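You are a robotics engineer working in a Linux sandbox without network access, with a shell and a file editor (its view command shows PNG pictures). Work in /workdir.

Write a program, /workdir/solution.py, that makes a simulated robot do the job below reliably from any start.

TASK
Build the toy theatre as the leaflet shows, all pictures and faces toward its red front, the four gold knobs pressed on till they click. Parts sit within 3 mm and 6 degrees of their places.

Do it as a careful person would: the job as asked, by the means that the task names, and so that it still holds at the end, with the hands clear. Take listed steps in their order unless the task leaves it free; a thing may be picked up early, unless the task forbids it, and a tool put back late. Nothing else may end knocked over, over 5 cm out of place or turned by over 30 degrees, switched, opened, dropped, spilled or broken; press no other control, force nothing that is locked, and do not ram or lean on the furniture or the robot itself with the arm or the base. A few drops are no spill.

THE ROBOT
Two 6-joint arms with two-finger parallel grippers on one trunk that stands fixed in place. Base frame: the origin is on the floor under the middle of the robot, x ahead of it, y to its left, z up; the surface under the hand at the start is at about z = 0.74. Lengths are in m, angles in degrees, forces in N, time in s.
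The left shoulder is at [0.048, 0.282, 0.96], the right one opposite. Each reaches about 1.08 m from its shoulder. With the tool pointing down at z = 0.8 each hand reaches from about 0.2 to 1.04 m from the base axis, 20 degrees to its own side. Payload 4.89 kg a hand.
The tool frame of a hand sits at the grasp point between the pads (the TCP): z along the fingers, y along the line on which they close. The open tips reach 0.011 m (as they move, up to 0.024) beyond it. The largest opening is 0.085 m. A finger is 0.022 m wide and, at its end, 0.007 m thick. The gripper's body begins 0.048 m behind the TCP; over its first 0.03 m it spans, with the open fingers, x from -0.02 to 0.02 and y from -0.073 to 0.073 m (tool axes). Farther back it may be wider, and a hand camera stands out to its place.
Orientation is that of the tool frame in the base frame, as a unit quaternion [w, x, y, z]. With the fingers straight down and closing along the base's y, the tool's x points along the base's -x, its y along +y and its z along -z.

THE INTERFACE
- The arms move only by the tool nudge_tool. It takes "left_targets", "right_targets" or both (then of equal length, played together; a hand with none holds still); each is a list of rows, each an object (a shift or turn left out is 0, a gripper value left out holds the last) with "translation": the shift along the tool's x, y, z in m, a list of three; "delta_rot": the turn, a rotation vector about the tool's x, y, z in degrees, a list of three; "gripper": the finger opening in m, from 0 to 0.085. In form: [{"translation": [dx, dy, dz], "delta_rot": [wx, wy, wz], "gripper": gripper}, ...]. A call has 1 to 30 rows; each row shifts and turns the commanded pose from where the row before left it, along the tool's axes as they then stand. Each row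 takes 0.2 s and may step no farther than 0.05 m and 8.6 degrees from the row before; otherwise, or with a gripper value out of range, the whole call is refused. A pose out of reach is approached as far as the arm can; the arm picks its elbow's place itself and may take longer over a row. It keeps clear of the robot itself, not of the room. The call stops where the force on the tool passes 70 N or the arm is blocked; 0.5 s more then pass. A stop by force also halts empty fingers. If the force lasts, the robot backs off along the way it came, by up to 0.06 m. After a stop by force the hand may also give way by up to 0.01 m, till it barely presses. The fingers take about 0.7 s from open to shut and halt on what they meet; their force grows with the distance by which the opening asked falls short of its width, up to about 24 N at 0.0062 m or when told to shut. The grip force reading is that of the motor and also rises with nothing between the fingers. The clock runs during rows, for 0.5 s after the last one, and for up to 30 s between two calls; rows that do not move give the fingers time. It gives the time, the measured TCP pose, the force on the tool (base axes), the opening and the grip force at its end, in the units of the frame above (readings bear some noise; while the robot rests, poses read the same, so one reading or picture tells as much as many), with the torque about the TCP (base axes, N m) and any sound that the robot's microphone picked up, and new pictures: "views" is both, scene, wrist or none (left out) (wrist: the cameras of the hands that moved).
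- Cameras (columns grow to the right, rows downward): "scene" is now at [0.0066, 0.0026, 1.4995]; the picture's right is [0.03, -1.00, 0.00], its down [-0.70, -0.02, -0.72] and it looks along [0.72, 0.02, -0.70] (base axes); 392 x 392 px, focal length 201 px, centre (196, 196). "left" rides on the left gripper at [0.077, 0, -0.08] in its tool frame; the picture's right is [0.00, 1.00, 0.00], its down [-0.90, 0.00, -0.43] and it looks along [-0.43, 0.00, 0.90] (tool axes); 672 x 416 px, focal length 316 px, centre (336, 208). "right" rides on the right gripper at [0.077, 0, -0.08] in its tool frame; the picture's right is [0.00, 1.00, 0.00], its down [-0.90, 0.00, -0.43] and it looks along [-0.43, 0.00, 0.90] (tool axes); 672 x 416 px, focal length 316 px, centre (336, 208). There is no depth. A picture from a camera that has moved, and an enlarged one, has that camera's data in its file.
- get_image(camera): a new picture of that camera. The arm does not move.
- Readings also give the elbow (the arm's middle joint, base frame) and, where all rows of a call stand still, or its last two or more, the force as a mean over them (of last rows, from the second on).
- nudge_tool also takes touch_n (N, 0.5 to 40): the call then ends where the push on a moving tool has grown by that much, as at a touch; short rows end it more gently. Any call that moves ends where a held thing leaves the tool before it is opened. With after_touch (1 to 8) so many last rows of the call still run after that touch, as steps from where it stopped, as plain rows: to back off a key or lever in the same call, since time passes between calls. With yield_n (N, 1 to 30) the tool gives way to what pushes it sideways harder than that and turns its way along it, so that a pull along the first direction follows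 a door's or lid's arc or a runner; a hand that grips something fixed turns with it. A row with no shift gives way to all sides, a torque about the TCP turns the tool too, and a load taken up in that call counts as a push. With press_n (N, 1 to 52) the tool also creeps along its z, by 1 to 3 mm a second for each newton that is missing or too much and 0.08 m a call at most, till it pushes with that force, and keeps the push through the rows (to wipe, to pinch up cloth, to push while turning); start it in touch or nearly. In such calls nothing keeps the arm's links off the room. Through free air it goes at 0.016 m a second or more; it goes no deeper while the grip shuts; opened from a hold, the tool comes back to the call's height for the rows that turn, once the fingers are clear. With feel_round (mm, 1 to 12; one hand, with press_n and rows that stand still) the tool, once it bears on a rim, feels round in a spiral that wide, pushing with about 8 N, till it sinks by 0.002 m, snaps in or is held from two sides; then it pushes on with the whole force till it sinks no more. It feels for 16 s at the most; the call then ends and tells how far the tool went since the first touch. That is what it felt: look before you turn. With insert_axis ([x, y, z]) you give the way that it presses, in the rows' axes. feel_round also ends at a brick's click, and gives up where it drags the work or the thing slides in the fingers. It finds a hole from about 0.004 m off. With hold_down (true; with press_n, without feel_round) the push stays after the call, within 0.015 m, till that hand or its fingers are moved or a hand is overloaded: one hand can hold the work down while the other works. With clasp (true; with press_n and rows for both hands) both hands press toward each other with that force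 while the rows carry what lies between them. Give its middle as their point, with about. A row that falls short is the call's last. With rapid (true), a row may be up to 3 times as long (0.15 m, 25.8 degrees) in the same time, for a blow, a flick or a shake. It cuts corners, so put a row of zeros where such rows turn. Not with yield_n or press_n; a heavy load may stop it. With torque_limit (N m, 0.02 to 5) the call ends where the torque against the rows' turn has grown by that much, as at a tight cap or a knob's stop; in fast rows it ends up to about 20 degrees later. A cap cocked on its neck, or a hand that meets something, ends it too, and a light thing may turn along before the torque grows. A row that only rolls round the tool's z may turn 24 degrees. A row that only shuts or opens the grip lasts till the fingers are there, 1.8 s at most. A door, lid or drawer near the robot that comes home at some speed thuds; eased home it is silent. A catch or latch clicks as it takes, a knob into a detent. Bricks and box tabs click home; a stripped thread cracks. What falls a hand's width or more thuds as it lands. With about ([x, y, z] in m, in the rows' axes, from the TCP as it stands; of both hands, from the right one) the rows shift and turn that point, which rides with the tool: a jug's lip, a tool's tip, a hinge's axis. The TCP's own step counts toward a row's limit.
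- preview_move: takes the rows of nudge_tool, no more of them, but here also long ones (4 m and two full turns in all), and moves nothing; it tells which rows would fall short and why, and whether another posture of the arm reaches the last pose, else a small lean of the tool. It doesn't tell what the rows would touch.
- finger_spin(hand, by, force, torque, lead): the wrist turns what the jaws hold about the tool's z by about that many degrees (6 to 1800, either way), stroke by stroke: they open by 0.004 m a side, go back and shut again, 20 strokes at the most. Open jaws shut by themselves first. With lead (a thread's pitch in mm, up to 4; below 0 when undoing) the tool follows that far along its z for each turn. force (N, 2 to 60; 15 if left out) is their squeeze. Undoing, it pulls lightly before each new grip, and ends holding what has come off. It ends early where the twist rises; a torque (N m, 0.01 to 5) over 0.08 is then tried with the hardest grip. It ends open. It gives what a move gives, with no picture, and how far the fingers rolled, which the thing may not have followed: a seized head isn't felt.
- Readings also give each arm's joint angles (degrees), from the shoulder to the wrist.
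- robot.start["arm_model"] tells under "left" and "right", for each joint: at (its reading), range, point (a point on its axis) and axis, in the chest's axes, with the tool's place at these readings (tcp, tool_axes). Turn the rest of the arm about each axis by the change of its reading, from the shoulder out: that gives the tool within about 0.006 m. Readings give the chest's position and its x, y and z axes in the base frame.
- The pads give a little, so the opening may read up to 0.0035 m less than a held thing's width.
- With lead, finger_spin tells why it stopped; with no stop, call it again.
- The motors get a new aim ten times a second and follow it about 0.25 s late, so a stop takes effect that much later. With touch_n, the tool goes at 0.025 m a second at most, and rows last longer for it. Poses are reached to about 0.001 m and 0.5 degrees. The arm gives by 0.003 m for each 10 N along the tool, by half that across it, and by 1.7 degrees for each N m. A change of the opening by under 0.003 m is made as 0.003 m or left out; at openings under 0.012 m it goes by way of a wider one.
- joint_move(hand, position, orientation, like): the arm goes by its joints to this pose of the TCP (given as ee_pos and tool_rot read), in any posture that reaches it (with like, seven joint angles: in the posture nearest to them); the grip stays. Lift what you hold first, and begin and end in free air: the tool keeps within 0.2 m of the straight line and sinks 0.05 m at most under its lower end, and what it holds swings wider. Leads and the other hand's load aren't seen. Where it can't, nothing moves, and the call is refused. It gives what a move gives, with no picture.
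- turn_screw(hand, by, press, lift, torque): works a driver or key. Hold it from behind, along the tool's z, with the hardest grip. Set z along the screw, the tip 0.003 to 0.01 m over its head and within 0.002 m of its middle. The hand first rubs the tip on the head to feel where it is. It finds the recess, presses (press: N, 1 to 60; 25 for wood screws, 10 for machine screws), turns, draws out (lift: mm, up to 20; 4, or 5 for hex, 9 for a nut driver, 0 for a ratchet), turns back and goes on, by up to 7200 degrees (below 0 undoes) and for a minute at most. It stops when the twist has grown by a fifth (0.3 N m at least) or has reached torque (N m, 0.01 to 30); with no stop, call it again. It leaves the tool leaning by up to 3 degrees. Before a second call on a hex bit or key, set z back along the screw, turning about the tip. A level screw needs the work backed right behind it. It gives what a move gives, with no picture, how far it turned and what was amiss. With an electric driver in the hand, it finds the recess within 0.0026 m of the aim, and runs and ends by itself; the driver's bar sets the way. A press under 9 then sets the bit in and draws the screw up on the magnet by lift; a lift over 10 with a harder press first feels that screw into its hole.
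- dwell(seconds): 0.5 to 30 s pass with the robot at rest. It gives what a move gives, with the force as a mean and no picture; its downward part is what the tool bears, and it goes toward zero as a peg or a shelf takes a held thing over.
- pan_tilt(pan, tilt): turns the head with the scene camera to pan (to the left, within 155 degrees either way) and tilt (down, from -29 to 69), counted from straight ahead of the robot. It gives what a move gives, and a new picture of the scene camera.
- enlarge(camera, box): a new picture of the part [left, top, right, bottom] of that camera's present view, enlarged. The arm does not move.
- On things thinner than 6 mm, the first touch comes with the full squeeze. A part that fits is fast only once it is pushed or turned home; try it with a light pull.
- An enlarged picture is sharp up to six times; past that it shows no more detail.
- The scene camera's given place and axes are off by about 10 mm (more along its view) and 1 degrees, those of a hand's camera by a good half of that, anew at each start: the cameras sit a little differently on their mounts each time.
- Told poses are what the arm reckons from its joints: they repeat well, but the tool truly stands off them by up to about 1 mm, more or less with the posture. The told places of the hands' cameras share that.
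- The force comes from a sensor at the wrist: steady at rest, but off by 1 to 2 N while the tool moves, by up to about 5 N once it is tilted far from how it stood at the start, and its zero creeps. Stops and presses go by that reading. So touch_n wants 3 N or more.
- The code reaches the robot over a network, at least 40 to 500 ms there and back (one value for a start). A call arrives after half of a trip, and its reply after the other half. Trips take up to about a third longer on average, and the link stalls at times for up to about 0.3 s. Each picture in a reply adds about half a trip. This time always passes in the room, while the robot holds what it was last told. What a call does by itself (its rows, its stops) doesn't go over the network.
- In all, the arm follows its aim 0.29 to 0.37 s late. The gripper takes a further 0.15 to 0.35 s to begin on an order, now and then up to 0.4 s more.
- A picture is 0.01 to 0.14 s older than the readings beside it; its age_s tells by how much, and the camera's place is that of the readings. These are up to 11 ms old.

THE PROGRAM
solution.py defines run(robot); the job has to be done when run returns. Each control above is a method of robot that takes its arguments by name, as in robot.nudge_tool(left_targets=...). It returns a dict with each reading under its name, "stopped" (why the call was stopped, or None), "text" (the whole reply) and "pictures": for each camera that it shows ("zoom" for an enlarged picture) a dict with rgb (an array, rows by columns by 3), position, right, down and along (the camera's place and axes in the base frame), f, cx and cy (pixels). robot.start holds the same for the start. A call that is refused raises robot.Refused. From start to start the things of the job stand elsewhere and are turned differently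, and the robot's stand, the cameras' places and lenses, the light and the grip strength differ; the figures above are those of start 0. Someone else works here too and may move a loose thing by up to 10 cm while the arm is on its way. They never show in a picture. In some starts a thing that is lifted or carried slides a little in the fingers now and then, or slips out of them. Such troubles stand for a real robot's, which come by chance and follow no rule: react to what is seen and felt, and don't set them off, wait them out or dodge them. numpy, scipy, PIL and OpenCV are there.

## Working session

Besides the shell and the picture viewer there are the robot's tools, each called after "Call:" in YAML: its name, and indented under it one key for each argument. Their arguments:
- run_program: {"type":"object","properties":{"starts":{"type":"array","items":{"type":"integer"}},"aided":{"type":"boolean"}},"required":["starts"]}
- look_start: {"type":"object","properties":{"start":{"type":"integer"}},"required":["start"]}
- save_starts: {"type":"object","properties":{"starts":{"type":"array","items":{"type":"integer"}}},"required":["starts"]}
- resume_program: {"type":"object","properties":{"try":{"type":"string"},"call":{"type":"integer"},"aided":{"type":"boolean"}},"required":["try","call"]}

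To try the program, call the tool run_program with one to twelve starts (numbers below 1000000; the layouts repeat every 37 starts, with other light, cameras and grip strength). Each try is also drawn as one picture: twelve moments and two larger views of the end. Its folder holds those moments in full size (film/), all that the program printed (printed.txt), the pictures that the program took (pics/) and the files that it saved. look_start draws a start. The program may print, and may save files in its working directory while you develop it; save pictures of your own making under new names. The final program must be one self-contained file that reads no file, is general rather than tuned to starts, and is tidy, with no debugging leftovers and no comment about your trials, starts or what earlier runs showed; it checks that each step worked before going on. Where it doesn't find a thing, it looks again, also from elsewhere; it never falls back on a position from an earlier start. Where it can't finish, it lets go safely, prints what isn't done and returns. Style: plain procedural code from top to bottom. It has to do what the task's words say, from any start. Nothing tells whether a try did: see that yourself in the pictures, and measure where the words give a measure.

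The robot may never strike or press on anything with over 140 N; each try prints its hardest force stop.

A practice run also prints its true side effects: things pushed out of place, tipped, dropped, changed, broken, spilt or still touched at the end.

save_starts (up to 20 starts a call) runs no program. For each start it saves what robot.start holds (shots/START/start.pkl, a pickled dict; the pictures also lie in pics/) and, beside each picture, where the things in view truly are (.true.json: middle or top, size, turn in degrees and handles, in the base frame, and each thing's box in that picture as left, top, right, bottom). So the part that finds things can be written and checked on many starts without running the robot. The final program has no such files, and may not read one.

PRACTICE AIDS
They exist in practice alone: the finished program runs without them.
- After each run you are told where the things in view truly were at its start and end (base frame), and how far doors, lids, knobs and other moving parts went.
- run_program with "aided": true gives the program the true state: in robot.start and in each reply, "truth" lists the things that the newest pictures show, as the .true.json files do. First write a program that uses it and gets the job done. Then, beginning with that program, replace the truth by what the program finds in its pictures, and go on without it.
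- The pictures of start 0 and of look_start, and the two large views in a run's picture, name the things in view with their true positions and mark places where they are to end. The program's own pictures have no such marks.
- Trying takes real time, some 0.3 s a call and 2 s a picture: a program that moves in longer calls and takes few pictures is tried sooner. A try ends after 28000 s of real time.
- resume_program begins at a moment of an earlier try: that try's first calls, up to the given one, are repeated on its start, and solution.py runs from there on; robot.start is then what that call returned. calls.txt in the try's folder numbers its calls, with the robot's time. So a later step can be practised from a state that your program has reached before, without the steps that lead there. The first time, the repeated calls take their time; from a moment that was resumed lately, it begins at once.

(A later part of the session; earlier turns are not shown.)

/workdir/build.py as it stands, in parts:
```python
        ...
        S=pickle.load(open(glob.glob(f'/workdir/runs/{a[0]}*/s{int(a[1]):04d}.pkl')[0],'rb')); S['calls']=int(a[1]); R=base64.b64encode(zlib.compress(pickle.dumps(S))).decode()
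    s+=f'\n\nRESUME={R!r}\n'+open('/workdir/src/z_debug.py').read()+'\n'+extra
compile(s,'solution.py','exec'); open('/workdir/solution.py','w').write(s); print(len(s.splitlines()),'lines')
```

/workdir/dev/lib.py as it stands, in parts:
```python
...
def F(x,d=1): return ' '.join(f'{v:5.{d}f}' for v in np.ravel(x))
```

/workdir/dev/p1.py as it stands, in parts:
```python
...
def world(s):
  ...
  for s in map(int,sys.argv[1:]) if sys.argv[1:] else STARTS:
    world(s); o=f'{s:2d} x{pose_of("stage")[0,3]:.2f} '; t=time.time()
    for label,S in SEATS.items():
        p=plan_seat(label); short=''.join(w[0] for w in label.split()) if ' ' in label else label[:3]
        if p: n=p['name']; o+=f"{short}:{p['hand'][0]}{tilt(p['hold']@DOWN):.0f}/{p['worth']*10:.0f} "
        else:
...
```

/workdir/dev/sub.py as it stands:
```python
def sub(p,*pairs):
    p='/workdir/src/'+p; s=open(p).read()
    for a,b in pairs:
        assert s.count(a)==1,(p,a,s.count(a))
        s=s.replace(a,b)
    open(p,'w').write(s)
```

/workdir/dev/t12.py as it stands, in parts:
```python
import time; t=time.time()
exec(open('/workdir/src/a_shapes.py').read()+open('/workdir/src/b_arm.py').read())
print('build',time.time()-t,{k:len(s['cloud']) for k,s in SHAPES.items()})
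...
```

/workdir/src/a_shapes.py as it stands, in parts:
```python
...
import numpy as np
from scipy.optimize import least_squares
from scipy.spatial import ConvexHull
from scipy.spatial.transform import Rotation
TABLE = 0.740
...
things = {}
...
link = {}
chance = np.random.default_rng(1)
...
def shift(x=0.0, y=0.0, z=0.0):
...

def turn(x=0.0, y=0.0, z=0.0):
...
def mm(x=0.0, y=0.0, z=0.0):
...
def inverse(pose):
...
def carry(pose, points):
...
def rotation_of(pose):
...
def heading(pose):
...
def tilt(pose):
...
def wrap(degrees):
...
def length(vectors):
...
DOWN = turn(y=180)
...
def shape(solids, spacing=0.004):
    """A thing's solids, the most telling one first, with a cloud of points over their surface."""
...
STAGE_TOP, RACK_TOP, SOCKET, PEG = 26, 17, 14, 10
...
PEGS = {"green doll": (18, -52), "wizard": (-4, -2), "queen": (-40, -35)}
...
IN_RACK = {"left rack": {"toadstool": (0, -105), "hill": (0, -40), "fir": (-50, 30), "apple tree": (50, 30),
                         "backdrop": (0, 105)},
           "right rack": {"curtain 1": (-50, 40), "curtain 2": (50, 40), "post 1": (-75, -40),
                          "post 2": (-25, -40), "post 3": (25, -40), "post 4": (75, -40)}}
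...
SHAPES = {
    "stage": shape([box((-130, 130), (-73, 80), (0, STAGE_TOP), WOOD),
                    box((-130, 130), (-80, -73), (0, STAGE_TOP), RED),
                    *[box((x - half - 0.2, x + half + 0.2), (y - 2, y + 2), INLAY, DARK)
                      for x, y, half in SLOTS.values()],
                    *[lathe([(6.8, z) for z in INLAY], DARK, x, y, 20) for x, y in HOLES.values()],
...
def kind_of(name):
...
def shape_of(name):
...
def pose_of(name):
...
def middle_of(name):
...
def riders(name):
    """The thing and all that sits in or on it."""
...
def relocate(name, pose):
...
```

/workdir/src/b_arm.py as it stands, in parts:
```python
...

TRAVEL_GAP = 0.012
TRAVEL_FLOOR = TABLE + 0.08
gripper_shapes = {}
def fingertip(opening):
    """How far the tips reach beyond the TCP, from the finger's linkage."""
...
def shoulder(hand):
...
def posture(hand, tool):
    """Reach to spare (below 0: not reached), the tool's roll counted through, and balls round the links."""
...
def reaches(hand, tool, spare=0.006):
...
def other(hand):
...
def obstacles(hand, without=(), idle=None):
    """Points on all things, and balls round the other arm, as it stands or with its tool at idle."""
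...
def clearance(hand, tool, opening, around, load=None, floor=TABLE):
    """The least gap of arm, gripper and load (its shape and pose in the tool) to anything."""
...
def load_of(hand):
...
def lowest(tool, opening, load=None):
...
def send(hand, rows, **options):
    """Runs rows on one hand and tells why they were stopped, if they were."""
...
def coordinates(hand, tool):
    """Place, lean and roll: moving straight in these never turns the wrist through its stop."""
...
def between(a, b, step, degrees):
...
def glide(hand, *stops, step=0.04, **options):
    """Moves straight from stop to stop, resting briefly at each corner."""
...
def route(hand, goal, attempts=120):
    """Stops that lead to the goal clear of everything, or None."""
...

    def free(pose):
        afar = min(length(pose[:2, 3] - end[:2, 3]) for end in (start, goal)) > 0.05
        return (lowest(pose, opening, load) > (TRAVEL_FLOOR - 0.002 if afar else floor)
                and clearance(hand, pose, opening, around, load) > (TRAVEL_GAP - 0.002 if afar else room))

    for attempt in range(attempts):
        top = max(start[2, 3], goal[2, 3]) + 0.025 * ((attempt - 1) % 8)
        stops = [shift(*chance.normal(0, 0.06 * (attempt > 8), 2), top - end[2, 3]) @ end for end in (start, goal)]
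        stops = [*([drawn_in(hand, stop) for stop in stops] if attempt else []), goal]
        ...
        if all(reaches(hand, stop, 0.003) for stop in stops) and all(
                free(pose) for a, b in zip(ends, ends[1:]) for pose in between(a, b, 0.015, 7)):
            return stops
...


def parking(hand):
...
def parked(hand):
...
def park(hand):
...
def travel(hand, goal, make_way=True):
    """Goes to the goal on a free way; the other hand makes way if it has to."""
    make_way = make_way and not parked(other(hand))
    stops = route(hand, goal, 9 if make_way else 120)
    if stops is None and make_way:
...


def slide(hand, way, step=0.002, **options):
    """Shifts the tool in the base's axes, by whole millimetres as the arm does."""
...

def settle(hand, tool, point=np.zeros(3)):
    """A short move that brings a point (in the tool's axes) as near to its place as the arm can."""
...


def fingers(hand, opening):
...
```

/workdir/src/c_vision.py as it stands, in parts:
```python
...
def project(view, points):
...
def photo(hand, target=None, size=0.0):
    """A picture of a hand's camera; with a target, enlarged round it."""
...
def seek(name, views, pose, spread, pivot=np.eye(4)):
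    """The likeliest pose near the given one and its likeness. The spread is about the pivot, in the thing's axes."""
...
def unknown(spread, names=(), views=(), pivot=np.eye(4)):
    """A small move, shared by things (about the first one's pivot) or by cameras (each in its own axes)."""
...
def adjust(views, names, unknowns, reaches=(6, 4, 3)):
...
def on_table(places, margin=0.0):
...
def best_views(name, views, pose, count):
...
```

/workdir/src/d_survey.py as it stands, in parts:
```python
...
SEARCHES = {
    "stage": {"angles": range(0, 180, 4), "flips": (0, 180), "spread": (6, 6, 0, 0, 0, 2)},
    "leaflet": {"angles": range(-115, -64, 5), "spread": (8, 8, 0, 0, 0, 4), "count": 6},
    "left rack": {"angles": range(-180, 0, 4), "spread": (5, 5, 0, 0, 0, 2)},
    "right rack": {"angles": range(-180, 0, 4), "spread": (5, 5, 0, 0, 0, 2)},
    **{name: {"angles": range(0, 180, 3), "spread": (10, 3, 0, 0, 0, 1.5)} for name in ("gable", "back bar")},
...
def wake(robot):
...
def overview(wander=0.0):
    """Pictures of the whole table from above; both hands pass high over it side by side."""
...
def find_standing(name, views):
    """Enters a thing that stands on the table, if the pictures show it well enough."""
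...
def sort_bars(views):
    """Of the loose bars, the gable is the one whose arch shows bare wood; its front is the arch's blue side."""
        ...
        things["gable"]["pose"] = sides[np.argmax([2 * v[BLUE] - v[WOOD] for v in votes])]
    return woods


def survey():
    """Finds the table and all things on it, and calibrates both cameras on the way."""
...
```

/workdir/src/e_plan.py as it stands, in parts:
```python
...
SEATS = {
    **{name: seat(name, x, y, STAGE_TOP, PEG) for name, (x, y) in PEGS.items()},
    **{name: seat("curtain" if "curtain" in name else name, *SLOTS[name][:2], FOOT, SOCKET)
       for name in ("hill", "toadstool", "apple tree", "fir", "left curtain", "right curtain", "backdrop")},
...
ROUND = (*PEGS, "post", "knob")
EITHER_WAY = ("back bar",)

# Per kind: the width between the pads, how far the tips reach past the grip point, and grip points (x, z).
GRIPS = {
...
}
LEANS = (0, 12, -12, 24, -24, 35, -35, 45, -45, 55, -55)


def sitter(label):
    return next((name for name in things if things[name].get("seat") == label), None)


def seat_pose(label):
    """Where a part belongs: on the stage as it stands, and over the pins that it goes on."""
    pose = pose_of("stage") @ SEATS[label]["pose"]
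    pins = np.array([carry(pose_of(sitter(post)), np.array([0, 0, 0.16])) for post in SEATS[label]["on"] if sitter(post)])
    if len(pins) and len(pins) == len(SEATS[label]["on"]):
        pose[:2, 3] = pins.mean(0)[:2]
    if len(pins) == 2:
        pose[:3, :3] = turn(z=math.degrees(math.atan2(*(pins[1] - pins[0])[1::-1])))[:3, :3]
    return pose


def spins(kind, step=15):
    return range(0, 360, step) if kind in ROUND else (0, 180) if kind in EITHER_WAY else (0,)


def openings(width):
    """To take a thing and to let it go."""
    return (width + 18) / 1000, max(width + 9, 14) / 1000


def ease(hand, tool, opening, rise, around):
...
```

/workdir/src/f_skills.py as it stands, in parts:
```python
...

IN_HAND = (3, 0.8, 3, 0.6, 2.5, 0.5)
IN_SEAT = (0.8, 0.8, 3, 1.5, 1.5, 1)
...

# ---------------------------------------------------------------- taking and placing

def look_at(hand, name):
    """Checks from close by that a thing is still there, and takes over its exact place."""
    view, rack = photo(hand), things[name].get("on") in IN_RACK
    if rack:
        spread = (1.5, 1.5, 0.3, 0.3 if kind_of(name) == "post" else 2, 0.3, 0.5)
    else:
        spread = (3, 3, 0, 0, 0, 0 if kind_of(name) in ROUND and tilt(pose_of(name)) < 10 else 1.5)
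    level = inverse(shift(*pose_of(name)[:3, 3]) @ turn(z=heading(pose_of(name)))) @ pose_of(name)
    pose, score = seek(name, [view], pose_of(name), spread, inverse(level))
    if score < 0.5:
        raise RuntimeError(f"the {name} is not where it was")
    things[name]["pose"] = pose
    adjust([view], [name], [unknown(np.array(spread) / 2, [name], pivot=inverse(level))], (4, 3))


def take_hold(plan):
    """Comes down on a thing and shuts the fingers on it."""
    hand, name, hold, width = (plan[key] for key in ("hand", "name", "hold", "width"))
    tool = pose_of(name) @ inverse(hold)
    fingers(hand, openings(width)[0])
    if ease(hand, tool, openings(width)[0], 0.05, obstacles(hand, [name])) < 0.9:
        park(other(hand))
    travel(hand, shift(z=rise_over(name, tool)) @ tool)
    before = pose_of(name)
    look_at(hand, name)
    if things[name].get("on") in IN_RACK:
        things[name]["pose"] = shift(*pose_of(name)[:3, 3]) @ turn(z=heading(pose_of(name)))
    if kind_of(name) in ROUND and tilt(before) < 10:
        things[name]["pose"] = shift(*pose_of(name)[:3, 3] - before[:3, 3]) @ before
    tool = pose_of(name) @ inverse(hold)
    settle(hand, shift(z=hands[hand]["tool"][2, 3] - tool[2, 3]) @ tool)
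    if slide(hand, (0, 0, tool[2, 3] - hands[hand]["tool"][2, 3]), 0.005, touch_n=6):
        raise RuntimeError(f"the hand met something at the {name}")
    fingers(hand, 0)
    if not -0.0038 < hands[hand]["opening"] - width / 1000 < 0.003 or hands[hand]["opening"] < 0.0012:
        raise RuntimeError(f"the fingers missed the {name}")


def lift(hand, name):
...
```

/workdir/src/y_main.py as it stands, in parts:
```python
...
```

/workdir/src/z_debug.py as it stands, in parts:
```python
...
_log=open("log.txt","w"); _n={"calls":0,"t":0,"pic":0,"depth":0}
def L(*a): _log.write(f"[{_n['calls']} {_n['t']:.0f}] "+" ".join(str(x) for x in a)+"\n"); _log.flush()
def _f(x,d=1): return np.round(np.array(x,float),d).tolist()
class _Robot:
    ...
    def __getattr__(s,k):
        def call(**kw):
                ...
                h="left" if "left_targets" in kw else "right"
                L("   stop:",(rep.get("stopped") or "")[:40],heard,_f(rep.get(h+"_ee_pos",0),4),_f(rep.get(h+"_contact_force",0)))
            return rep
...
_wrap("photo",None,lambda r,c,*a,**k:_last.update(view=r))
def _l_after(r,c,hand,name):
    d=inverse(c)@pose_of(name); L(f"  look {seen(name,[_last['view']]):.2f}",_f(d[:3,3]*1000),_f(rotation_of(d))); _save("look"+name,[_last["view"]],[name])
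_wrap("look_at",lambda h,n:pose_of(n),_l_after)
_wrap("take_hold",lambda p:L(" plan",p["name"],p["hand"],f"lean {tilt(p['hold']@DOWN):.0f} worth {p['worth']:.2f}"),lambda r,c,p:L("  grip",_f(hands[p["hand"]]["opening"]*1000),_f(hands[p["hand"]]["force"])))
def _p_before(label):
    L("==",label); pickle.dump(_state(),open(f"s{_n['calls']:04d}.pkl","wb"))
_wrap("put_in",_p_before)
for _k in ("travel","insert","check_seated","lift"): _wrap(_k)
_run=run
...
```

```bash
cd /workdir/dev; python3 - <<'E'
from sub import sub
sub('d_survey.py',('''    return woods
''',''))
sub('b_arm.py',
('TRAVEL_GAP = 0.012\n','TRAVEL_GAP, WIDE_GAP = 0.012, 0.022\n'),
('''    def free(pose):
        afar = min(length(pose[:2, 3] - end[:2, 3]) for end in (start, goal)) > 0.05
        return (lowest(pose, opening, load) > (TRAVEL_FLOOR - 0.002 if afar else floor)
                and clearance(hand, pose, opening, around, load) > (TRAVEL_GAP - 0.002 if afar else room))
''','''    def free(pose, wanted):
        afar = min(length(pose[:2, 3] - end[:2, 3]) for end in (start, goal)) > 0.05
        return (lowest(pose, opening, load) > (TRAVEL_FLOOR - 0.002 if afar else floor)
                and clearance(hand, pose, opening, around, load) > (wanted - 0.002 if afar else room))
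'''),
('''                free(pose) for a, b in zip(ends, ends[1:]) for pose in between(a, b, 0.015, 7)):''',
'''                free(pose, WIDE_GAP if attempt < 9 else TRAVEL_GAP)
                for a, b in zip(ends, ends[1:]) for pose in between(a, b, 0.015, 7)):'''),
('''        stops = [shift(*chance.normal(0, 0.06 * (attempt > 8), 2)''','''        stops = [shift(*chance.normal(0, 0.06 * (attempt > 16), 2)'''),
('''route(hand, goal, 9 if make_way else 120)''','''route(hand, goal, 17 if make_way else 120)'''),
('''def settle(''','''def rise(hand, height):
    """Draws the tool straight up, as far as the arm reaches; a pressed arm first unbends."""
    goal = hands[hand]["tool"][2, 3] + height
    for _ in range(3):
        tool = hands[hand]["tool"]
        ways = [up for up in np.arange(goal - tool[2, 3], 0.002, -0.004) if reaches(hand, shift(z=up) @ tool, 0.002)]
        if ways and slide(hand, (0, 0, ways[0]), 0.006):
            raise RuntimeError(f"the {hand} hand was stopped on its way up")


def come_down(hand, tool):
    """Lines the tool up over a pose and lowers it there, feeling for anything in the way."""
    settle(hand, shift(z=hands[hand]["tool"][2, 3] - tool[2, 3]) @ tool)
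    if slide(hand, (0, 0, tool[2, 3] - hands[hand]["tool"][2, 3]), 0.005, touch_n=6):
        raise RuntimeError(f"the {hand} hand met something on its way down")


def settle('''))
s=open('../src/e_plan.py').read()
a=s.index('# Per kind: the width'); b=s.index('def sitter')
s=s[:a]+'''LEANS = (0, 12, -12, 24, -24, 35, -35, 45, -45, 55, -55)
ALL_ROUND, BY_FACES, BY_EDGES = range(0, 360, 15), (0, 180), (90, 270)


def grips(spins, width, deep, *points, cost=0.0, most=55):
    """Ways to hold a thing: the width between the pads, how far the tips reach past the grip points, the points."""
    return [{"spins": spins, "width": width, "deep": deep, "point": point, "cost": cost + 0.08 * (rank > 0), "most": most}
            for rank, point in enumerate(points)]


GRIPS = {
    **{name: grips(ALL_ROUND, 24, 9, (0, 0, 11)) for name in PEGS},
    "knob": grips(ALL_ROUND, 18, 7, (0, 0, 8)),
    "post": grips(ALL_ROUND, 14, 15, (0, 0, 128), (0, 0, 138)),
    "toadstool": grips(BY_FACES, 4, 13, (0, 0, 42)),
    "hill": grips(BY_FACES, 4, 13, (0, 0, 41), (-35, 0, 39), (35, 0, 39)),
    "fir": grips(BY_FACES, 4, 15, (0, 0, 84)),
    "apple tree": grips(BY_FACES, 4, 15, (0, 0, 92)),
    "curtain": grips(BY_FACES, 4, 15, (0, 0, 117)) + grips(BY_EDGES, 40, 15, (0, 0, 117), cost=0.5),
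    "backdrop": grips(BY_FACES, 4, 15, (0, 0, 108), (-30, 0, 108), (30, 0, 108)),
    "back bar": grips(BY_FACES, 22, 5, (0, 0, 6), (-25, 0, 6), (25, 0, 6)),
    "gable": grips(BY_FACES, 4, 15, (0, 0, 35), (-20, 0, 35), (20, 0, 35)),
    "stage": grips(ALL_ROUND, 5, 3, (*PEGS["wizard"], STAGE_TOP + 7), most=12),
}


'''+s[b:]
a=s.index('def spins(')
s=s[:a]+'''def alike(kind, pose):
    """The poses in which a part does as well as in this one."""
    return [pose @ turn(z=spin) for spin in (ALL_ROUND if kind in ROUND else BY_FACES if kind in EITHER_WAY else (0,))]


def upright(pose):
    return shift(*pose[:3, 3]) @ turn(z=heading(pose))


def in_rack(name):
    return things[name].get("on") in IN_RACK


def pick_pose(name, width):
    """A flat has play in its rack; it is taken leaning toward the robot, which saves reach."""
    return upright(pose_of(name)) @ turn(x=2.2 * (width == 4)) if in_rack(name) and width < 20 else pose_of(name)


def openings(width):
    """To take a thing and to let it go."""
    return (38 if width == 4 else width + 18) / 1000, max(width + 9, 14) / 1000


def spare_reach(hand, tool, rise_by=0.05):
    return min(posture(hand, tool)[0], posture(hand, shift(z=rise_by) @ tool)[0])


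def ease(hand, tool, opening, rise_by, around):
    """How freely the hand can come down to this pose from so far above: 1 at best, below 0 not at all."""
    spare = spare_reach(hand, tool, rise_by)
    if spare < 0.005 or abs(posture(hand, tool)[1]) > 265:
        return -1.0
    near = {**around, "points": around["points"][around["points"][:, 2] > lowest(tool, opening) - 0.001]}
    room = clearance(hand, tool, opening, near, floor=TABLE - 0.02)
    if room > 0.002:
        room = min(room, clearance(hand, shift(z=rise_by) @ tool, opening, around))
    return min(room / 0.014, 1) - 0.3 * max(0, 1 - spare / 0.03) if room > 0.002 else -1.0


def grasps(kind, pose_for, most=55):
    """Tool poses at a thing, with their cost: the closing line level, the tips clear of what it rests on."""
    for grip, lean in itertools.product(GRIPS[kind], LEANS):
        width, pose, tools = grip["width"] / 1000, pose_for(grip["width"]), []
        floor = carry(pose, SHAPES[kind]["corners"])[:, 2].min() + 0.002
        for spin in grip["spins"] if abs(lean) <= min(most, grip["most"]) else ():
            tool = pose @ mm(*grip["point"]) @ turn(z=spin) @ turn(y=lean) @ DOWN
            tool = tool @ shift(z=grip["deep"] / 1000 - fingertip(width))
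            if abs(tool[2, 1]) < 0.1 and tool[2, 2] < -0.5:
                tools.append(shift(z=max(0, floor - lowest(tool, width))) @ tool)
        if tools:
            yield {"tools": tools, "width": grip["width"], "pose": pose,
                   "cost": grip["cost"] + 0.25 * (lean / 45) ** 2 + 0.25 * (tilt(tools[0] @ DOWN) / 45) ** 2}


def rise_over(name, tool):
    top = carry(pose_of(name), shape_of(name)["corners"])[:, 2].max()
    return max(top + 0.025, TRAVEL_FLOOR) - lowest(tool, 0.02)


def plan_carry(name, goals, along=()):
    """The best hand and grasp to take a thing to one of the goal poses; other things may go along with it."""
    best = {"worth": -0.9}
    here, there = ({hand: obstacles(hand, [name, *left_out], parking(other(hand))) for hand in hands}
                   for left_out in ((), along))
    for grasp in sorted(grasps(kind_of(name), lambda width: pick_pose(name, width)), key=lambda g: g["cost"]):
        wide, narrow = openings(grasp["width"])
        for hand in hands:
            if 1 - grasp["cost"] <= best["worth"]:
                return best
            picks = [(ease(hand, tool, wide, rise_over(name, tool), here[hand])
                      - 0.0003 * abs(posture(hand, tool)[1]), k) for k, tool in enumerate(grasp["tools"])]
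            for worth, k in sorted(picks, reverse=True)[:1 if kind_of(name) in ROUND else 4]:
                hold = inverse(grasp["tools"][k]) @ grasp["pose"]
                for goal in goals if worth > -0.5 else ():
                    tool = goal @ inverse(hold)
                    end = ease(hand, tool, narrow, 0.05, there[hand])
                    total = min(worth, end - 0.0003 * abs(posture(hand, tool)[1])) + 0.1 * (worth + end - 2) - grasp["cost"]
                    if end > -0.5 and total > best["worth"]:
                        best = {"worth": total, "hand": hand, "name": name, "hold": hold, "goal": goal, "width": grasp["width"]}
    return best


def plan_seat(label):
    """The best plan for any free part of the kind that goes there; without one, its worth is below -0.5."""
    kind = SEATS[label]["kind"]
    plans = [{"name": name, **plan_carry(name, alike(kind, seat_pose(label)))} for name in things
             if kind_of(name) == kind and not things[name].get("seat")]
    if not plans:
        raise RuntimeError(f"the part for the {label} was not found")
    return max(plans, key=lambda plan: plan["worth"])
'''
s=s.replace('''EITHER_WAY = ("back bar",)

LEANS''','''EITHER_WAY = ("back bar",)
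LEANS''').replace('without one, its worth is below -0.5','without one, it names no hand')
open('../src/e_plan.py','w').write(s)

s=open('../src/f_skills.py').read()
s=s.replace('IN_HAND = (3, 0.8, 3, 0.6, 2.5, 0.5)','PADS = shift(z=0.012)\nIN_HAND = (3, 0.35, 3, 0.35, 2.5, 0.3)')
a=s.index('# ---------------------------------------------------------------- taking and placing')
s=s[:a]+'''# ---------------------------------------------------------------- taking and placing

def look_at(hand, name, loose=3):
    """Checks from close by that a thing is still there, and takes over its exact place."""
    view, pose = photo(hand), pose_of(name)
    if in_rack(name):
        pose, spread = upright(pose), (1.5, 1.5, 0.3, 0.3 if kind_of(name) == "post" else 2.5, 0.3, 0.5)
    elif things[name].get("on"):
        spread = IN_SEAT
    else:
        spread = (loose, loose, 0, 0, 0, 0 if kind_of(name) in ROUND and tilt(pose) < 10 else loose / 2)
    level = inverse(pose) @ shift(*pose[:3, 3]) @ turn(z=heading(pose) * (tilt(pose) < 10))
    pose, score = seek(name, [view], pose, spread, level)
    if score < 0.5:
        raise RuntimeError(f"the {name} is not where it was")
    relocate(name, pose)
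    adjust([view], [name], [unknown(np.array(spread) / 2, riders(name), pivot=level)], (4, 3))


def gripping(hand, width):
    return max(width - 3.8, 1.2) < 1000 * hands[hand]["opening"] < width + 3


def take_hold(plan):
    """Comes down on a thing and shuts the fingers on it."""
    if "hand" not in plan:
        raise RuntimeError("no hand has room and reach for the move")
    hand, name, hold, width = (plan[key] for key in ("hand", "name", "hold", "width"))
    tool = pick_pose(name, width) @ inverse(hold)
    fingers(hand, openings(width)[0])
    if ease(hand, tool, openings(width)[0], 0.05, obstacles(hand, [name])) < 0.9:
        park(other(hand))
    travel(hand, shift(z=rise_over(name, tool)) @ tool)
    look_at(hand, name)
    come_down(hand, pick_pose(name, width) @ inverse(hold))
    fingers(hand, 0)
    if not gripping(hand, width):
        raise RuntimeError(f"the fingers missed the {name}")
    relocate(name, pick_pose(name, width))
    hands[hand]["plan"] = plan


def centre_load(hand):
    """The pads centre what they hold: it can only slide and turn in their plane."""
    state = hands[hand]
    slip = inverse(PADS) @ state["hold"] @ inverse(state["plan"]["hold"]) @ PADS
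    state["hold"] = PADS @ shift(slip[0, 3], 0, slip[2, 3]) @ turn(y=rotation_of(slip)[1]) @ inverse(PADS) @ state["plan"]["hold"]
    things[state["load"]]["pose"] = state["tool"] @ state["hold"]


def pick_up(plan):
    take_hold(plan)
    hand, name = plan["hand"], plan["name"]
    hands[hand].update(load=name, hold=inverse(hands[hand]["tool"]) @ pose_of(name))
    things[name].update(on=None, seat=None, done=False)
    centre_load(hand)
    stopped = slide(hand, (0, 0, 0.02), 0.003) or slide(hand, (0, 0, 0.015), 0.008)
    if stopped or not gripping(hand, plan["width"]):
        raise RuntimeError(stopped or f"the {name} slipped out")


def let_go(hand):
    hands[hand]["load"] = None
    fingers(hand, openings(hands[hand]["plan"]["width"])[1])
    rise(hand, 0.045)


def measure_held(hand, label):
    state, name = hands[hand], hands[hand]["load"]
    spread = np.multiply(IN_HAND, (1, 1, 1, 1, {"knob": 0.1, "post": 1}.get(kind_of(name), 0.5 if name in PEGS else 1), 1))
    views = both_views(hand, name)
    if not gripping(hand, state["plan"]["width"]):
        raise RuntimeError(f"the {name} slipped out")
    for widen, enough in ((1, 0.7), (3.5, 0.4)):
        centre_load(hand)
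        pivot = inverse(state["hold"]) @ PADS
        if measure(name, label, views, spread * (widen, 1, widen, 1, widen, 1), pivot) > enough:
            state["hold"] = inverse(state["tool"]) @ pose_of(name)
            return
    raise RuntimeError(f"the {name} is not seen in the hand")


def line_up(hand, label, height, aside):
    """Holds the part that high over its seat; returns how far it had to be moved sideways."""
    goal, name, hold = seat_pose(label), hands[hand]["load"], hands[hand]["hold"]
    off = inverse(goal) @ pose_of(name)
    spin = heading(off) if kind_of(name) in ROUND else 180 * (abs(heading(off)) > 90)
    goal = goal @ mm(*aside) @ shift(z=height) @ turn(z=spin)
    if not reaches(hand, goal @ inverse(hold), 0.001):
        raise RuntimeError(f"the {name} is out of reach as it is held")
    moved = length((goal - pose_of(name))[:2, 3])
    settle(hand, goal @ inverse(hold), hold[:3, 3])
    return moved


def insert(hand, label):
    """Carries the held part over its seat, lines it up by both cameras and lowers it in."""
    name, depth, away = hands[hand]["load"], SEATS[label]["depth"], inverse(hands[hand]["hold"])
    around, opening = obstacles(hand, idle=parking(other(hand))), openings(hands[hand]["plan"]["width"])[1]
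    goal = max(alike(kind_of(name), seat_pose(label)),
               key=lambda pose: ease(hand, pose @ away, opening, 0.05, around) - 0.0003 * abs(posture(hand, pose @ away)[1]))
    travel(hand, shift(z=depth + 0.028) @ goal @ away)
    lookout(hand, name, label)
    measure_held(hand, label)
    link["heard"] = ""
    for aside in ((0, 0), (0, 0), (0, 1), (0, -1), (1.3, 0), (-1.3, 0), (1, 1), (-1, -1), (1, -1), (-1, 1)):
        for _ in range(3):
            line_up(hand, label, depth + 0.003, aside)
            measure_held(hand, label)
            if line_up(hand, label, depth + 0.003, aside) < 0.0016:
                break
        stopped = slide(hand, (0, 0, seat_pose(label)[2, 3] - pose_of(name)[2, 3]), 0.001, touch_n=7)
        if stopped and "left the tool" in stopped:
            raise RuntimeError(stopped)
        measure_held(hand, label)
        if misfit(name, label)[1] < 1000 * depth - 3:
            return
        slide(hand, (0, 0, depth + 0.004 + seat_pose(label)[2, 3] - pose_of(name)[2, 3]))
    raise RuntimeError(f"the {name} did not go in")


def check_seated(hand, name, label):
    """Looks whether the part, now let go, sits in its place."""
    things[name].update(on="stage", pose=shift(z=seat_pose(label)[2, 3] - pose_of(name)[2, 3]) @ pose_of(name))
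    score = measure(name, label, both_views(hand, name), IN_SEAT if kind_of(name) != "knob" else (0.8, 0.8, 3, 0.5, 0.5, 0))
    aside, up, lean, spin = misfit(name, label)
    if score < 0.4 or aside > 2.8 or up > (4.5 if kind_of(name) == "knob" else 2.5) or lean > 5.5 or spin > 5:
        raise RuntimeError(f"the {name} does not sit right")
    things[name].update(seat=label, done=name not in PEGS and (kind_of(name) != "knob" or clicked()))


def clicked():
    return "snap" in link["heard"] or "click" in link["heard"]


def press_knob(name):
    """Pushes on the knob's top with the shut fingers, harder and harder, until it clicks."""
    top, around = shift(*carry(pose_of(name), np.array([0, 0, 0.02]))), {h: obstacles(h, [name], parking(other(h))) for h in hands}
    options = [(hand, top @ turn(z=spin) @ turn(y=lean) @ DOWN @ shift(z=-fingertip(0)))
               for hand in hands for spin in ALL_ROUND for lean in LEANS[:7]]
    hand, tool = max(options, key=lambda o: ease(*o, 0, 0.03, around[o[0]]) - (tilt(o[1] @ DOWN) / 35) ** 2
                     - 0.001 * length(rotation_of(inverse(hands[o[0]]["tool"]) @ o[1])) - length((hands[o[0]]["tool"] - o[1])[:3, 3]))
    fingers(hand, 0)
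    travel(hand, shift(z=0.02) @ tool)
    come_down(hand, shift(z=0.008) @ tool)
    link["heard"] = ""
    slide(hand, (0, 0, -0.015), 0.001, touch_n=5)
    if abs(hands[hand]["tool"][2, 3] - tool[2, 3]) > 0.0055:
        raise RuntimeError(f"the {name} was not felt on its post")
    for force in (15, 25, 35, 45, 52, 52):
        if not clicked():
            send(hand, [{}] * 8, press_n=force, insert_axis=(-hands[hand]["tool"][2, :3]).tolist())
    rise(hand, 0.03)
    if not clicked():
        raise RuntimeError(f"the {name} did not click")


# ---------------------------------------------------------------- turning the dolls

def facing(name, view):
    """The doll's heading by its three white buttons, or None if the picture does not show them."""
    foot = pose_of(name)[:3, 3]
    angles = math.atan2(*(view["camera"][:3, 3] - foot)[1::-1]) + np.radians(np.arange(-75, 75.1, 0.5))
    heights = np.arange(1, 31, 0.25)
    radii = np.interp(heights, (14, 29), (12.3, 9.6))[:, None]
    skin = np.stack([radii * np.cos(angles), radii * np.sin(angles), heights[:, None] + 0 * angles], -1) / 1000
    colours = cv2.remap(view["image"] * hands[view["hand"]]["white"], project(view, foot + skin).astype(np.float32),
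                        None, cv2.INTER_LINEAR)
    white = colours.min(2) / (colours.max(2) + 20)
    out = np.hypot(*np.meshgrid(np.radians(np.arange(-17, 17.1, 0.5)) * 11.6, np.arange(-3.5, 3.6, 0.25)))
    disc, ring = out < 2.1, (out > 2.3) & (out < 3.5)
    fit = cv2.filter2D(white, -1, disc / disc.sum() - ring / ring.sum())
    fits = np.stack([fit[np.abs(heights - z) <= 2, 30:-30] for z in (9, 16, 23)])
    row, column = np.unravel_index(fits.sum(0).argmax(), fits.shape[1:])
    if fits[:, row, column].min() < 0.08 or fits[:, row, column].mean() < 0.16:
        return None
    return math.degrees(angles[30 + column]) + 90


def turn_to_front(name):
    """Finds a doll's buttons from above and turns it on its peg, by the head, until it faces the front."""
    def at_head(angle, up=0.0):
        place = carry(pose_of(name), np.array([0, 0, 0.033 + fingertip(0.02) + up]))
        return shift(*place) @ turn(z=heading(pose_of("stage")) + angle + 90) @ DOWN

    def look(angle):
        angle = min((a for a in range(-180, 180, 5) if reaches(hand, at_head(a, 0.045), 0.003)),
                    key=lambda a: abs(wrap(a - angle)))
        travel(hand, at_head(angle, 0.045))
        view = photo(hand, middle_of(name), 0.075)
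        things[name]["pose"], score = seek(name, [view], pose_of(name), (1, 1, 0.2, 0.3, 0.3, 0))
        adjust([view], [name], [unknown((1, 1, 0.2, 0.5, 0.5, 0), [name])], (8, 5))
        if score < 0.35:
            raise RuntimeError(f"the {name} is not on its peg")
        return facing(name, view)

    def stroke_is_free(first, last):
        ends = [coordinates(hand, at_head(angle)) for angle in (first, last)]
        return abs(ends[0][5] - ends[1][5]) < abs(first - last) + 5 and all(
            reaches(hand, tool, 0.003) and clearance(hand, tool, 0.032, around) > 0.003
            for tool in [at_head(first), *between(*ends, 1, 12)])

    hand = max(hands, key=lambda h: min(max(posture(h, at_head(a, 0.045))[0] for a in (0, 90)), 0.02) - 0.01 * parked(h))
    if max(posture(hand, at_head(a, 0.045))[0] for a in (0, 90)) < 0.004:
        raise RuntimeError(f"the {name} is out of reach")
    park(other(hand))
    fingers(hand, 0.032)
    around = obstacles(hand, [name])
    for _ in range(6):
        found = next((f for f in map(look, (0, 90, 180, -90, 45, 135, -135, -45)) if f is not None), None)
        if found is None:
            raise RuntimeError(f"the {name}'s buttons were not found")
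        off = wrap(found - heading(pose_of("stage")))
        if abs(off) < 2:
            return
        strokes = [(last + off * share, last) for share in (1, 0.5, 0.25) for last in sorted(range(-180, 180, 15), key=abs)]
        first, last = next((stroke for stroke in strokes if stroke_is_free(*stroke)), (None, None))
        if first is None:
            raise RuntimeError(f"no room to turn the {name}")
        travel(hand, at_head(first, 0.045))
        come_down(hand, at_head(first))
        fingers(hand, 0)
        glide(hand, hands[hand]["tool"] @ turn(z=first - last))
        fingers(hand, 0.032)
        rise(hand, 0.045)
    raise RuntimeError(f"the {name} does not face the front")
'''
open('../src/f_skills.py','w').write(s)
open('../src/g_room.py','w').write('''# ---------------------------------------------------------------- bringing things within reach

RACK_PULL = 0.041
HANDLES = {"left rack": ("hill",), "right rack": ("post 2", "post 3")}


def cloud_of(name, pose=None):
    return carry(pose_of(name) if pose is None else pose, shape_of(name)["cloud"])


def nearest(points, places):
    """How far each place is from the nearest of the points, seen from above and counted up to 0.1 m."""
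    return np.minimum(cKDTree(points[:, :2]).query(places[..., :2], distance_upper_bound=0.1)[0], 0.1)


def swept(name, way):
    return np.concatenate([cloud_of(name) + k * way for k in np.linspace(0, 1, 5)])


def on_the_table(name):
    return kind_of(name) in GRIPS and name != "stage" and not things[name].get("on")


def free_spots(name, reserved):
    """Standing poses on the table with room for the thing and for a hand to take it again, the best first."""
    points = np.concatenate([reserved, *[cloud_of(n) for n in things if n != name]])
    places = PLAN[::5, ::5][on_table(PLAN[::5, ::5], 0.025)]
    reach = np.sort([length(places - shoulder(hand)[:2]) for hand in hands], 0)
    worth = np.minimum(nearest(points, places) / 0.04, nearest(points[points[:, 2] > TABLE + 0.07], places) / 0.085)
    worth = np.minimum(worth, 1) - 0.3 * length(places - pose_of(name)[:2, 3]) + 0.2 * (reach[1] < 0.88)
    worth -= 10 * np.maximum(reach[0] - 0.86, 0)
    angles = np.radians(np.arange(0, 360, 360 if kind_of(name) in ROUND else 10))
    half = shape_of(name)["corners"][:, 0].max()
    line = np.linspace(-half, half, 13)[:, None, None] * np.stack([np.cos(angles), np.sin(angles)], 1)
    foot = places[:, None, None] + line
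    room = (nearest(points, foot) * on_table(foot, 0.018)).min(1)
    worth = np.where(room > 0.022, worth[:, None] + 8 * np.minimum(room, 0.04), -9)
    spots = []
    while len(spots) < 3 and worth.max() > 0.4:
        place, angle = np.unravel_index(worth.argmax(), worth.shape)
        spots.append(shift(*places[place], TABLE) @ turn(z=math.degrees(angles[angle])))
        worth[length(places - places[place]) < 0.05] = -9
    return spots


def put_down(hand, goal):
    """Sets what the hand holds on the table."""
    name, tool = hands[hand]["load"], goal @ inverse(hands[hand]["hold"])
    travel(hand, shift(z=0.035) @ tool)
    stopped = slide(hand, (0, 0, -0.039), 0.002, touch_n=4)
    if not stopped or "left the tool" in stopped:
        raise RuntimeError(f"the {name} was not felt on the table")
    things[name]["pose"] = shift(z=TABLE - pose_of(name)[2, 3]) @ upright(pose_of(name))
    let_go(hand)
    look_at(hand, name)


def set_aside(name, spots):
    for place in spots:
        plan = plan_carry(name, [place @ turn(z=spin) for spin in (ALL_ROUND if kind_of(name) in ROUND else BY_FACES)])
        if "hand" in plan:
            pick_up(plan)
            return put_down(plan["hand"], plan["goal"])
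    raise RuntimeError(f"no place to set the {name} aside")


def drag(base, handle, way):
    """Slides the stage by its middle peg, or a rack by a part that stands in it."""
    plan = plan_carry(handle, [shift(*way) @ pick_pose(handle, GRIPS[kind_of(handle)][0]["width"])], riders(base))
    take_hold(plan)
    hand, before = plan["hand"], hands[plan["hand"]]["tool"]
    stopped = slide(hand, way, 0.003, touch_n=14)
    relocate(base, shift(*(hands[hand]["tool"] - before)[:2, 3]) @ pose_of(base))
    let_go(hand)
    look_at(hand, base, 5)
    if stopped:
        raise RuntimeError(f"the {base} does not slide")


def best_reach(kind, pose_for, sides, most, rise_by=0.05):
    return max(spare_reach(hand, tool, rise_by) for grasp in grasps(kind, pose_for, most) if grasp["cost"] < 0.5
               for tool in grasp["tools"][::2 if kind in ROUND else 1] for hand in sides)


def reach_in_rack(rack, way):
    """The least reach that the rack's hand has to spare at its parts, with the rack shifted that way."""
    return min(best_reach(kind_of(name), lambda width: shift(*way) @ pick_pose(name, width), [rack.split()[0]], 24)
               for name in riders(rack)[1:])


def reach_at_stage(way, most):
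    """The least reach to spare at the seats, with the stage shifted that way and the tool leaning so far at most."""
    racks = {kind_of(part): [rack.split()[0]] for rack, parts in IN_RACK.items() for part in parts}
    return min(best_reach(s["kind"], lambda width: shift(*way) @ pose_of("stage") @ s["pose"], racks.get(s["kind"], hands),
                          0 if s["kind"] in PEGS else most, 0.09 if s["kind"] in PEGS else 0.05) for s in SEATS.values())


def way_is_free(base, way):
    fixed = np.concatenate([cloud_of(n) for n in things if n != base and not things[n].get("on") and not on_the_table(n)])
    foot = carry(pose_of(base), shape_of(base)["corners"]) + way
    low = fixed[fixed[:, 2] < TABLE + 0.03]
    return (on_table(foot[:, :2], 0.006).all()
            and nearest(low, swept(base, way)).min() > min(0.008, nearest(low, cloud_of(base)).min()) - 0.001)


def plan_drags():
    """Which of the racks and the stage have to come nearer, by which handle and how far; they are shifted in thought."""
    drags = []
    for rack in IN_RACK:
        if reach_in_rack(rack, np.zeros(3)) < 0.012 and not things[rack].get("dragged"):
            lines = {handle: (pose_of(handle) - pose_of(rack))[:3, 3] * [1, 1, 0] for handle in HANDLES[rack]}
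            options = [(rack, handle, carry(turn(z=angle), line / length(line) * RACK_PULL))
                       for handle, line in lines.items() for angle in (0, 12, -12, 24, -24)]
            options = [option for option in options if way_is_free(rack, option[2])]
            drags += sorted(options, key=lambda option: -reach_in_rack(rack, option[2]))[:1]
            if options:
                relocate(rack, shift(*drags[-1][2]) @ pose_of(rack))
    if reach_at_stage(np.zeros(3), 24) < 0.012:
        ways = [np.array([-x, y, 0]) for x in np.arange(0.03, 0.2, 0.015) for y in (0, 0.02, -0.02, 0.04, -0.04)]
        ways = sorted((way for way in ways if way_is_free("stage", way)),
                      key=lambda way: 0.1 * length(way) - min(reach_at_stage(way, 12), 0.015))
        drags += [("stage", "stage", way) for way in ways[:1]]
        if ways:
            relocate("stage", shift(*ways[0]) @ pose_of("stage"))
    return drags


def theatre_site():
    return np.concatenate([cloud_of("stage") + [0, 0, up] for up in (0, 0.15)])


def make_room():
    """Pulls what is too far away nearer, after clearing away the loose parts that would be in the way."""
    kept = {name: dict(state) for name, state in things.items()}
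    drags = plan_drags()
    lanes = np.concatenate([theatre_site(), *[swept(base, -way) for base, _, way in drags]])
    loose = [name for name in things if on_the_table(name)]
    in_the_way = [name for name in loose if drags and nearest(lanes, cloud_of(name)).min() < 0.008]
    for label, place in SEATS.items():
        name = next((n for n in things if kind_of(n) == place["kind"] and not things[n].get("seat")), None)
        if name in loose and name not in [*PEGS, *in_the_way] and plan_carry(name, [pose_of(name)])["worth"] < 0.2:
            in_the_way.append(name)
        if name:
            things[name].update(pose=pose_of("stage") @ place["pose"], on="stage", seat=label)
    things.update(kept)
    for name in sorted(in_the_way, key=lambda n: -shape_of(n)["radius"]):
        set_aside(name, free_spots(name, lanes))
    for base, handle, way in drags:
        things[base]["dragged"] = True
        drag(base, handle, way)


def put_in(label):
    """Fetches the part for a seat, by way of a better place on the table if it has to, and seats it."""
    if not any(state["load"] for state in hands.values()):
        plan = plan_seat(label)
        name, pose = plan["name"], pose_of(plan["name"])
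        if plan["worth"] < 0.25 and on_the_table(name):
            spots = []
            for things[name]["pose"] in free_spots(name, theatre_site()):
                if plan_carry(name, alike(kind_of(name), seat_pose(label)))["worth"] > plan["worth"] + 0.3:
                    spots.append(pose_of(name))
            things[name]["pose"] = pose
            if spots:
                set_aside(name, spots)
                plan = plan_seat(label)
        pick_up(plan)
    hand = next(hand for hand in hands if hands[hand]["load"])
    name = hands[hand]["load"]
    insert(hand, label)
    let_go(hand)
    check_seated(hand, name, label)
''')
open('../src/y_main.py','w').write('''# ---------------------------------------------------------------- the job

def clear_hands():
    """After a mishap: forgets what a hand no longer holds, and draws both hands up and away."""
    for hand, state in hands.items():
        if state["load"] and not gripping(hand, state["plan"]["width"]):
            del things[state["load"]]
            state["load"] = None
        if lowest(state["tool"], state["opening"], load_of(hand)) < TABLE + 0.22:
            if not state["load"]:
                fingers(hand, min(state["opening"] + 0.008, 0.085))
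            rise(hand, 0.06)


def look_again():
    views = overview()
    for name in ("stage", *IN_RACK):
        pose, score = seek(name, best_views(name, views, pose_of(name), 5), pose_of(name), (4, 4, 0, 0, 0, 1.5))
        if score > 0.55:
            relocate(name, pose)
        else:
            find_standing(name, views)
    for name in [name for name in things if on_the_table(name) and name not in (s["load"] for s in hands.values())]:
        del things[name]
    for name in SEARCHES:
        if name not in things:
            find_standing(name, views)
    sort_bars(views)


def work_on(label):
    if not sitter(label):
        put_in(label)
    name = sitter(label)
    if not things[name]["done"]:
        (turn_to_front if name in PEGS else press_knob)(name)
        things[name]["done"] = True


def persist(step, *arguments):
    """Runs a step; after a mishap it looks over the table again and has another go."""
    for attempt in range(4):
        try:
            if attempt:
                clear_hands()
                look_again()
            return step(*arguments)
        except (RuntimeError, link["robot"].Refused) as mishap:
            print("Mishap:", mishap)
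    raise RuntimeError("given up")


def run(robot):
    wake(robot)
    survey()
    persist(make_room)
    for label in SEATS:
        try:
            persist(work_on, label)
        except RuntimeError:
            if any(state["load"] for state in hands.values()):
                return
    for hand in hands:
        park(hand)
''')
sub('a_shapes.py',('from scipy.optimize import least_squares\nfrom scipy.spatial import ConvexHull','from scipy.spatial import ConvexHull, cKDTree'))
sub('z_debug.py',
('def _l_after(r,c,hand,name):','def _l_after(r,c,hand,name,*a):'),
('lambda h,n:pose_of(n),_l_after','lambda h,n,*a:pose_of(n),_l_after'),
('''L(" plan",p["name"],p["hand"],f"lean''','''"hand" in p and L(" plan",p["name"],p["hand"],f"lean'''),
('_wrap("put_in",_p_before)','''_wrap("work_on",_p_before)
_wrap("make_room",lambda:_p_before("room"))
_wrap("look_again",lambda:L("-- look again"),lambda r,c:L("   missing",[n for n in [*SEARCHES,*IN_RACK["left rack"],*IN_RACK["right rack"]] if n not in things]))
_wrap("drag",lambda b,h,w:L(" drag",b,h,_f(w*1000)))
_wrap("put_down",lambda h,g:L(" put down",_f(g[:2,3],3),_f(heading(g))))
def _f_after(r,c,name,view):
    L("  facing",None if r is None else _f(wrap(r-heading(pose_of("stage"))))); _save("face"+name,[view],[name])
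    pickle.dump({**_state(),"views":[_slim(view)],"args":(name,)},open(f"f{_n['calls']:04d}.pkl","wb"))
_wrap("facing",None,_f_after)
_wrap("overview",None,lambda r,c,*a:pickle.dump({**_state(),"views":[_slim(v) for v in r]},open(f"v{_n['calls']:04d}.pkl","wb")))'''),
('("travel","insert","check_seated","lift")','("travel","insert","check_seated","pick_up","press_knob","turn_to_front","set_aside","put_in","clear_hands","survey")'),
('''def L(*a): _log.write(f"[{_n['calls']} {_n['t']:.0f}] "''','''def L(*a): _log.write(f"[{_n['calls']} {_n['t']:.0f} {time.process_time():.0f}] "'''),
('''(rep.get("stopped") or "")[:40]''','''(rep.get("stopped") or "").replace("stopped in ","").replace(" hand)",")")[:36]'''),
)
E
cat > p2.py <<'E'
from p1 import *
def fake_aside(name,spots):
    for place in spots:
        plan = plan_carry(name, [place @ turn(z=spin) for spin in (ALL_ROUND if kind_of(name) in ROUND else BY_FACES)])
        if "hand" in plan:
            things[name]['pose']=plan['goal']; O.append(f"[aside {name} {plan['hand'][0]}/{plan['worth']*10:.0f} {F(plan['goal'][:2,3],2)}]"); return
    O.append(f'[aside {name} FAILED {len(spots)}]')
def fake_drag(base,handle,way):
    plan = plan_carry(handle, [shift(*way) @ pick_pose(handle, GRIPS[kind_of(handle)][0]["width"])], riders(base))
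    O.append(f"[drag {base} {F(way[:2]*1000,0)} {plan.get('hand','X')[0]}/{plan['worth']*10:.0f}]"); relocate(base,shift(*way)@pose_of(base))
def fake_pick(plan):
    O.append(f"{short}:"+(f"{plan['hand'][0]}{tilt(plan['hold']@DOWN):.0f}/{plan['worth']*10:.0f}"+('E' if plan['width']==40 else '') if 'hand' in plan else 'XXX'))
    things[plan['name']].update(pose=seat_pose(label),on='stage',seat=label); raise StopIteration
import lib
G=make_room.__globals__; G.update(set_aside=fake_aside,drag=fake_drag,pick_up=fake_pick)
for s in map(int,sys.argv[1:]):
    world(s); O=[f'{s:2d} x{pose_of("stage")[0,3]:.2f}']; t=time.time(); make_room(); O.append('t%.0f'%(time.time()-t))
    for label in SEATS:
        short=''.join(w[0] for w in label.split()) if ' ' in label else label[:3]
        try: put_in(label)
        except StopIteration: pass
    print(' '.join(O),'t%.0f'%(time.time()-t),flush=True)
E
(python3 p2.py 2 3 7 0 1 6 > /tmp/a.txt 2>&1 &  python3 p2.py 16 12 18 14 13 9 > /tmp/b.txt 2>&1; wait); cat /tmp/a.txt /tmp/b.txt
```

```text
 2 x0.89 [aside gable r/9  0.83 -0.44] [aside wizard r/10  0.80 -0.22] [aside knob 3 l/10  0.67  0.41] [drag left rack   -41     5 l/10] [drag right rack   -41    -2 r/10] [drag stage  -135   -40 l/10] t12 gd:r12/8 wiz:r0/10 que:r12/9 hil:l12/7 toa:l12/9 at:l0/10 fir:l0/10 lc:r12/9 rc:XXX bac:l0/10 blp:r0/6 brp:r0/6 flp:r0/7 frp:r24/5 bb:r0/10 gab:r12/9 blk:l0/7 brk:l0/7 flk:l24/6 frk:l24/6 t35
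 3 x0.84 [aside gable l/10  0.64  0.19] [aside knob 3 l/6  0.70  0.17] [drag stage   -60   -40 r/10] t9 gd:r12/10 wiz:r12/9 que:r12/6 hil:l12/7 toa:l12/9 at:l0/10 fir:l12/9 lc:r12/9 rc:r0/10 bac:l0/8 blp:r12/6 brp:r0/6 flp:r24/6 frp:r0/7 bb:r0/10 gab:l0/10 blk:r12/7 brk:l0/8 flk:l24/6 frk:l0/8 t32
 7 x0.89 [aside gable r/10  0.67 -0.28] [aside knob 1 l/6  0.67  0.20] [aside knob 4 l/10  0.67  0.31] [aside knob 2 l/6  0.67  0.37] [drag left rack   -41     2 l/10] [drag stage  -135   -40 l/10] t14 gd:r12/9 [aside wizard FAILED 3] wiz:XXX que:r12/9 hil:l12/7 toa:l12/9 at:l0/10 fir:l0/10 lc:r0/10 rc:XXX bac:l0/8 blp:r0/6 brp:r0/6 flp:r0/7 frp:r24/5 bb:r0/10 gab:r12/9 blk:r0/7 brk:l0/7 flk:r0/7 frk:l0/7 t42
 0 x0.71 t1 gd:r0/10 wiz:r12/10 que:r12/9 hil:l12/7 toa:l12/9 at:l0/10 fir:l0/10 lc:r0/10 rc:r0/10 bac:l0/10 blp:r12/6 brp:r0/6 flp:r0/7 frp:r0/7 bb:r0/10 gab:l0/10 blk:l0/7 brk:r0/7 flk:l0/7 frk:l0/7 t32
 1 x0.80 [aside knob 2 l/6  0.62  0.22] t7 gd:l0/10 wiz:r0/10 que:r12/10 hil:l0/6 toa:l0/6 at:l12/9 fir:l0/10 lc:r0/10 rc:r12/9 bac:l0/10 blp:r0/6 brp:r24/3 flp:r0/7 frp:r12/6 bb:r12/9 gab:r0/10 blk:l0/8 brk:l12/6 flk:r0/8 frk:r24/6 t38
 6 x0.55 t2 gd:r12/9 wiz:r24/9 que:r12/9 hil:l12/7 toa:l12/9 at:l0/10 fir:l0/10 lc:r0/10 rc:r0/10 bac:l0/10 blp:r0/6 brp:r0/6 flp:r0/7 frp:r0/7 bb:l0/10 gab:l0/10 blk:l0/7 brk:l12/7 flk:l12/7 frk:r12/7 t27
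16 x0.88 [aside gable r/10  0.68 -0.32] [aside green doll r/10  0.77  0.10] [aside knob 1 l/6  0.67  0.17] [aside knob 3 l/10  0.73  0.14] [drag left rack   -40     9 l/10] [drag right rack   -38   -14 r/9] [drag stage  -105   -40 r/10] t11 gd:r0/10 [aside wizard r/-1  0.77  0.08] wiz:l0/10 que:l12/10 hil:l0/5 toa:l12/4 at:l12/9 fir:l0/10 lc:r0/7 rc:r12/7 bac:l0/8 blp:r0/6 brp:r12/6 flp:r0/7 frp:r0/7 bb:r0/10 gab:r0/10 blk:l0/8 brk:r24/6 flk:l0/8 frk:r12/7 t40
12 x0.85 [aside gable l/10  0.64  0.14] [aside wizard r/10  0.73 -0.25] [aside knob 1 l/6  0.65  0.49] [drag stage  -105   -20 l/10] t11 gd:r0/10 wiz:r0/10 [aside queen FAILED 3] que:XXX hil:l12/7 toa:l12/9 at:l0/10 fir:l0/10 lc:r0/10 rc:r12/9 bac:l0/10 blp:r24/5 brp:r0/6 flp:r12/7 frp:r0/7 bb:r0/10 gab:l0/10 blk:l12/7 brk:r0/7 flk:l0/7 frk:l0/7 t38
18 x0.89 [aside gable r/2  0.77 -0.40] [aside knob 2 l/10  0.70  0.16] [drag left rack   -41    -2 l/10] [drag stage  -105   -40 l/10] t7 gd:l0/10 wiz:r0/10 que:r12/3 hil:l12/7 toa:l12/9 at:l0/10 fir:l12/9 lc:r12/8 rc:r12/9 bac:l0/9 blp:r12/6 brp:r0/6 flp:r24/6 frp:r0/7 bb:r0/10 gab:r12/9 blk:r12/7 brk:l0/8 flk:l12/7 frk:l0/8 t31
14 x0.78 t1 gd:l0/10 wiz:r0/10 que:r24/8 hil:r12/7 toa:r12/9 at:l24/8 fir:l0/10 lc:r0/10 rc:r0/10 bac:l24/8 blp:r12/6 brp:r0/6 flp:r0/7 frp:r0/7 bb:r0/10 gab:l0/10 blk:l12/7 brk:r0/7 flk:l0/7 frk:r0/7 t28
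13 x0.79 t1 gd:r12/10 wiz:r0/10 que:r12/10 hil:l0/6 toa:r0/8 at:l12/9 fir:l0/10 lc:r0/10 rc:r12/9 bac:l0/10 blp:r0/6 brp:r24/5 flp:r0/7 frp:r12/7 bb:r0/10 gab:r0/10 blk:l0/8 brk:l12/6 flk:l0/7 frk:r12/7 t30
 9 x0.57 t2 gd:l12/10 wiz:l0/10 que:r12/9 hil:l12/7 toa:l12/4 at:l0/10 fir:l0/10 lc:r0/10 rc:r0/10 bac:l0/10 blp:r0/6 brp:r0/6 flp:r0/7 frp:r0/7 bb:r0/10 gab:l0/10 blk:r0/7 brk:r12/7 flk:r12/7 frk:r12/7 t28
```

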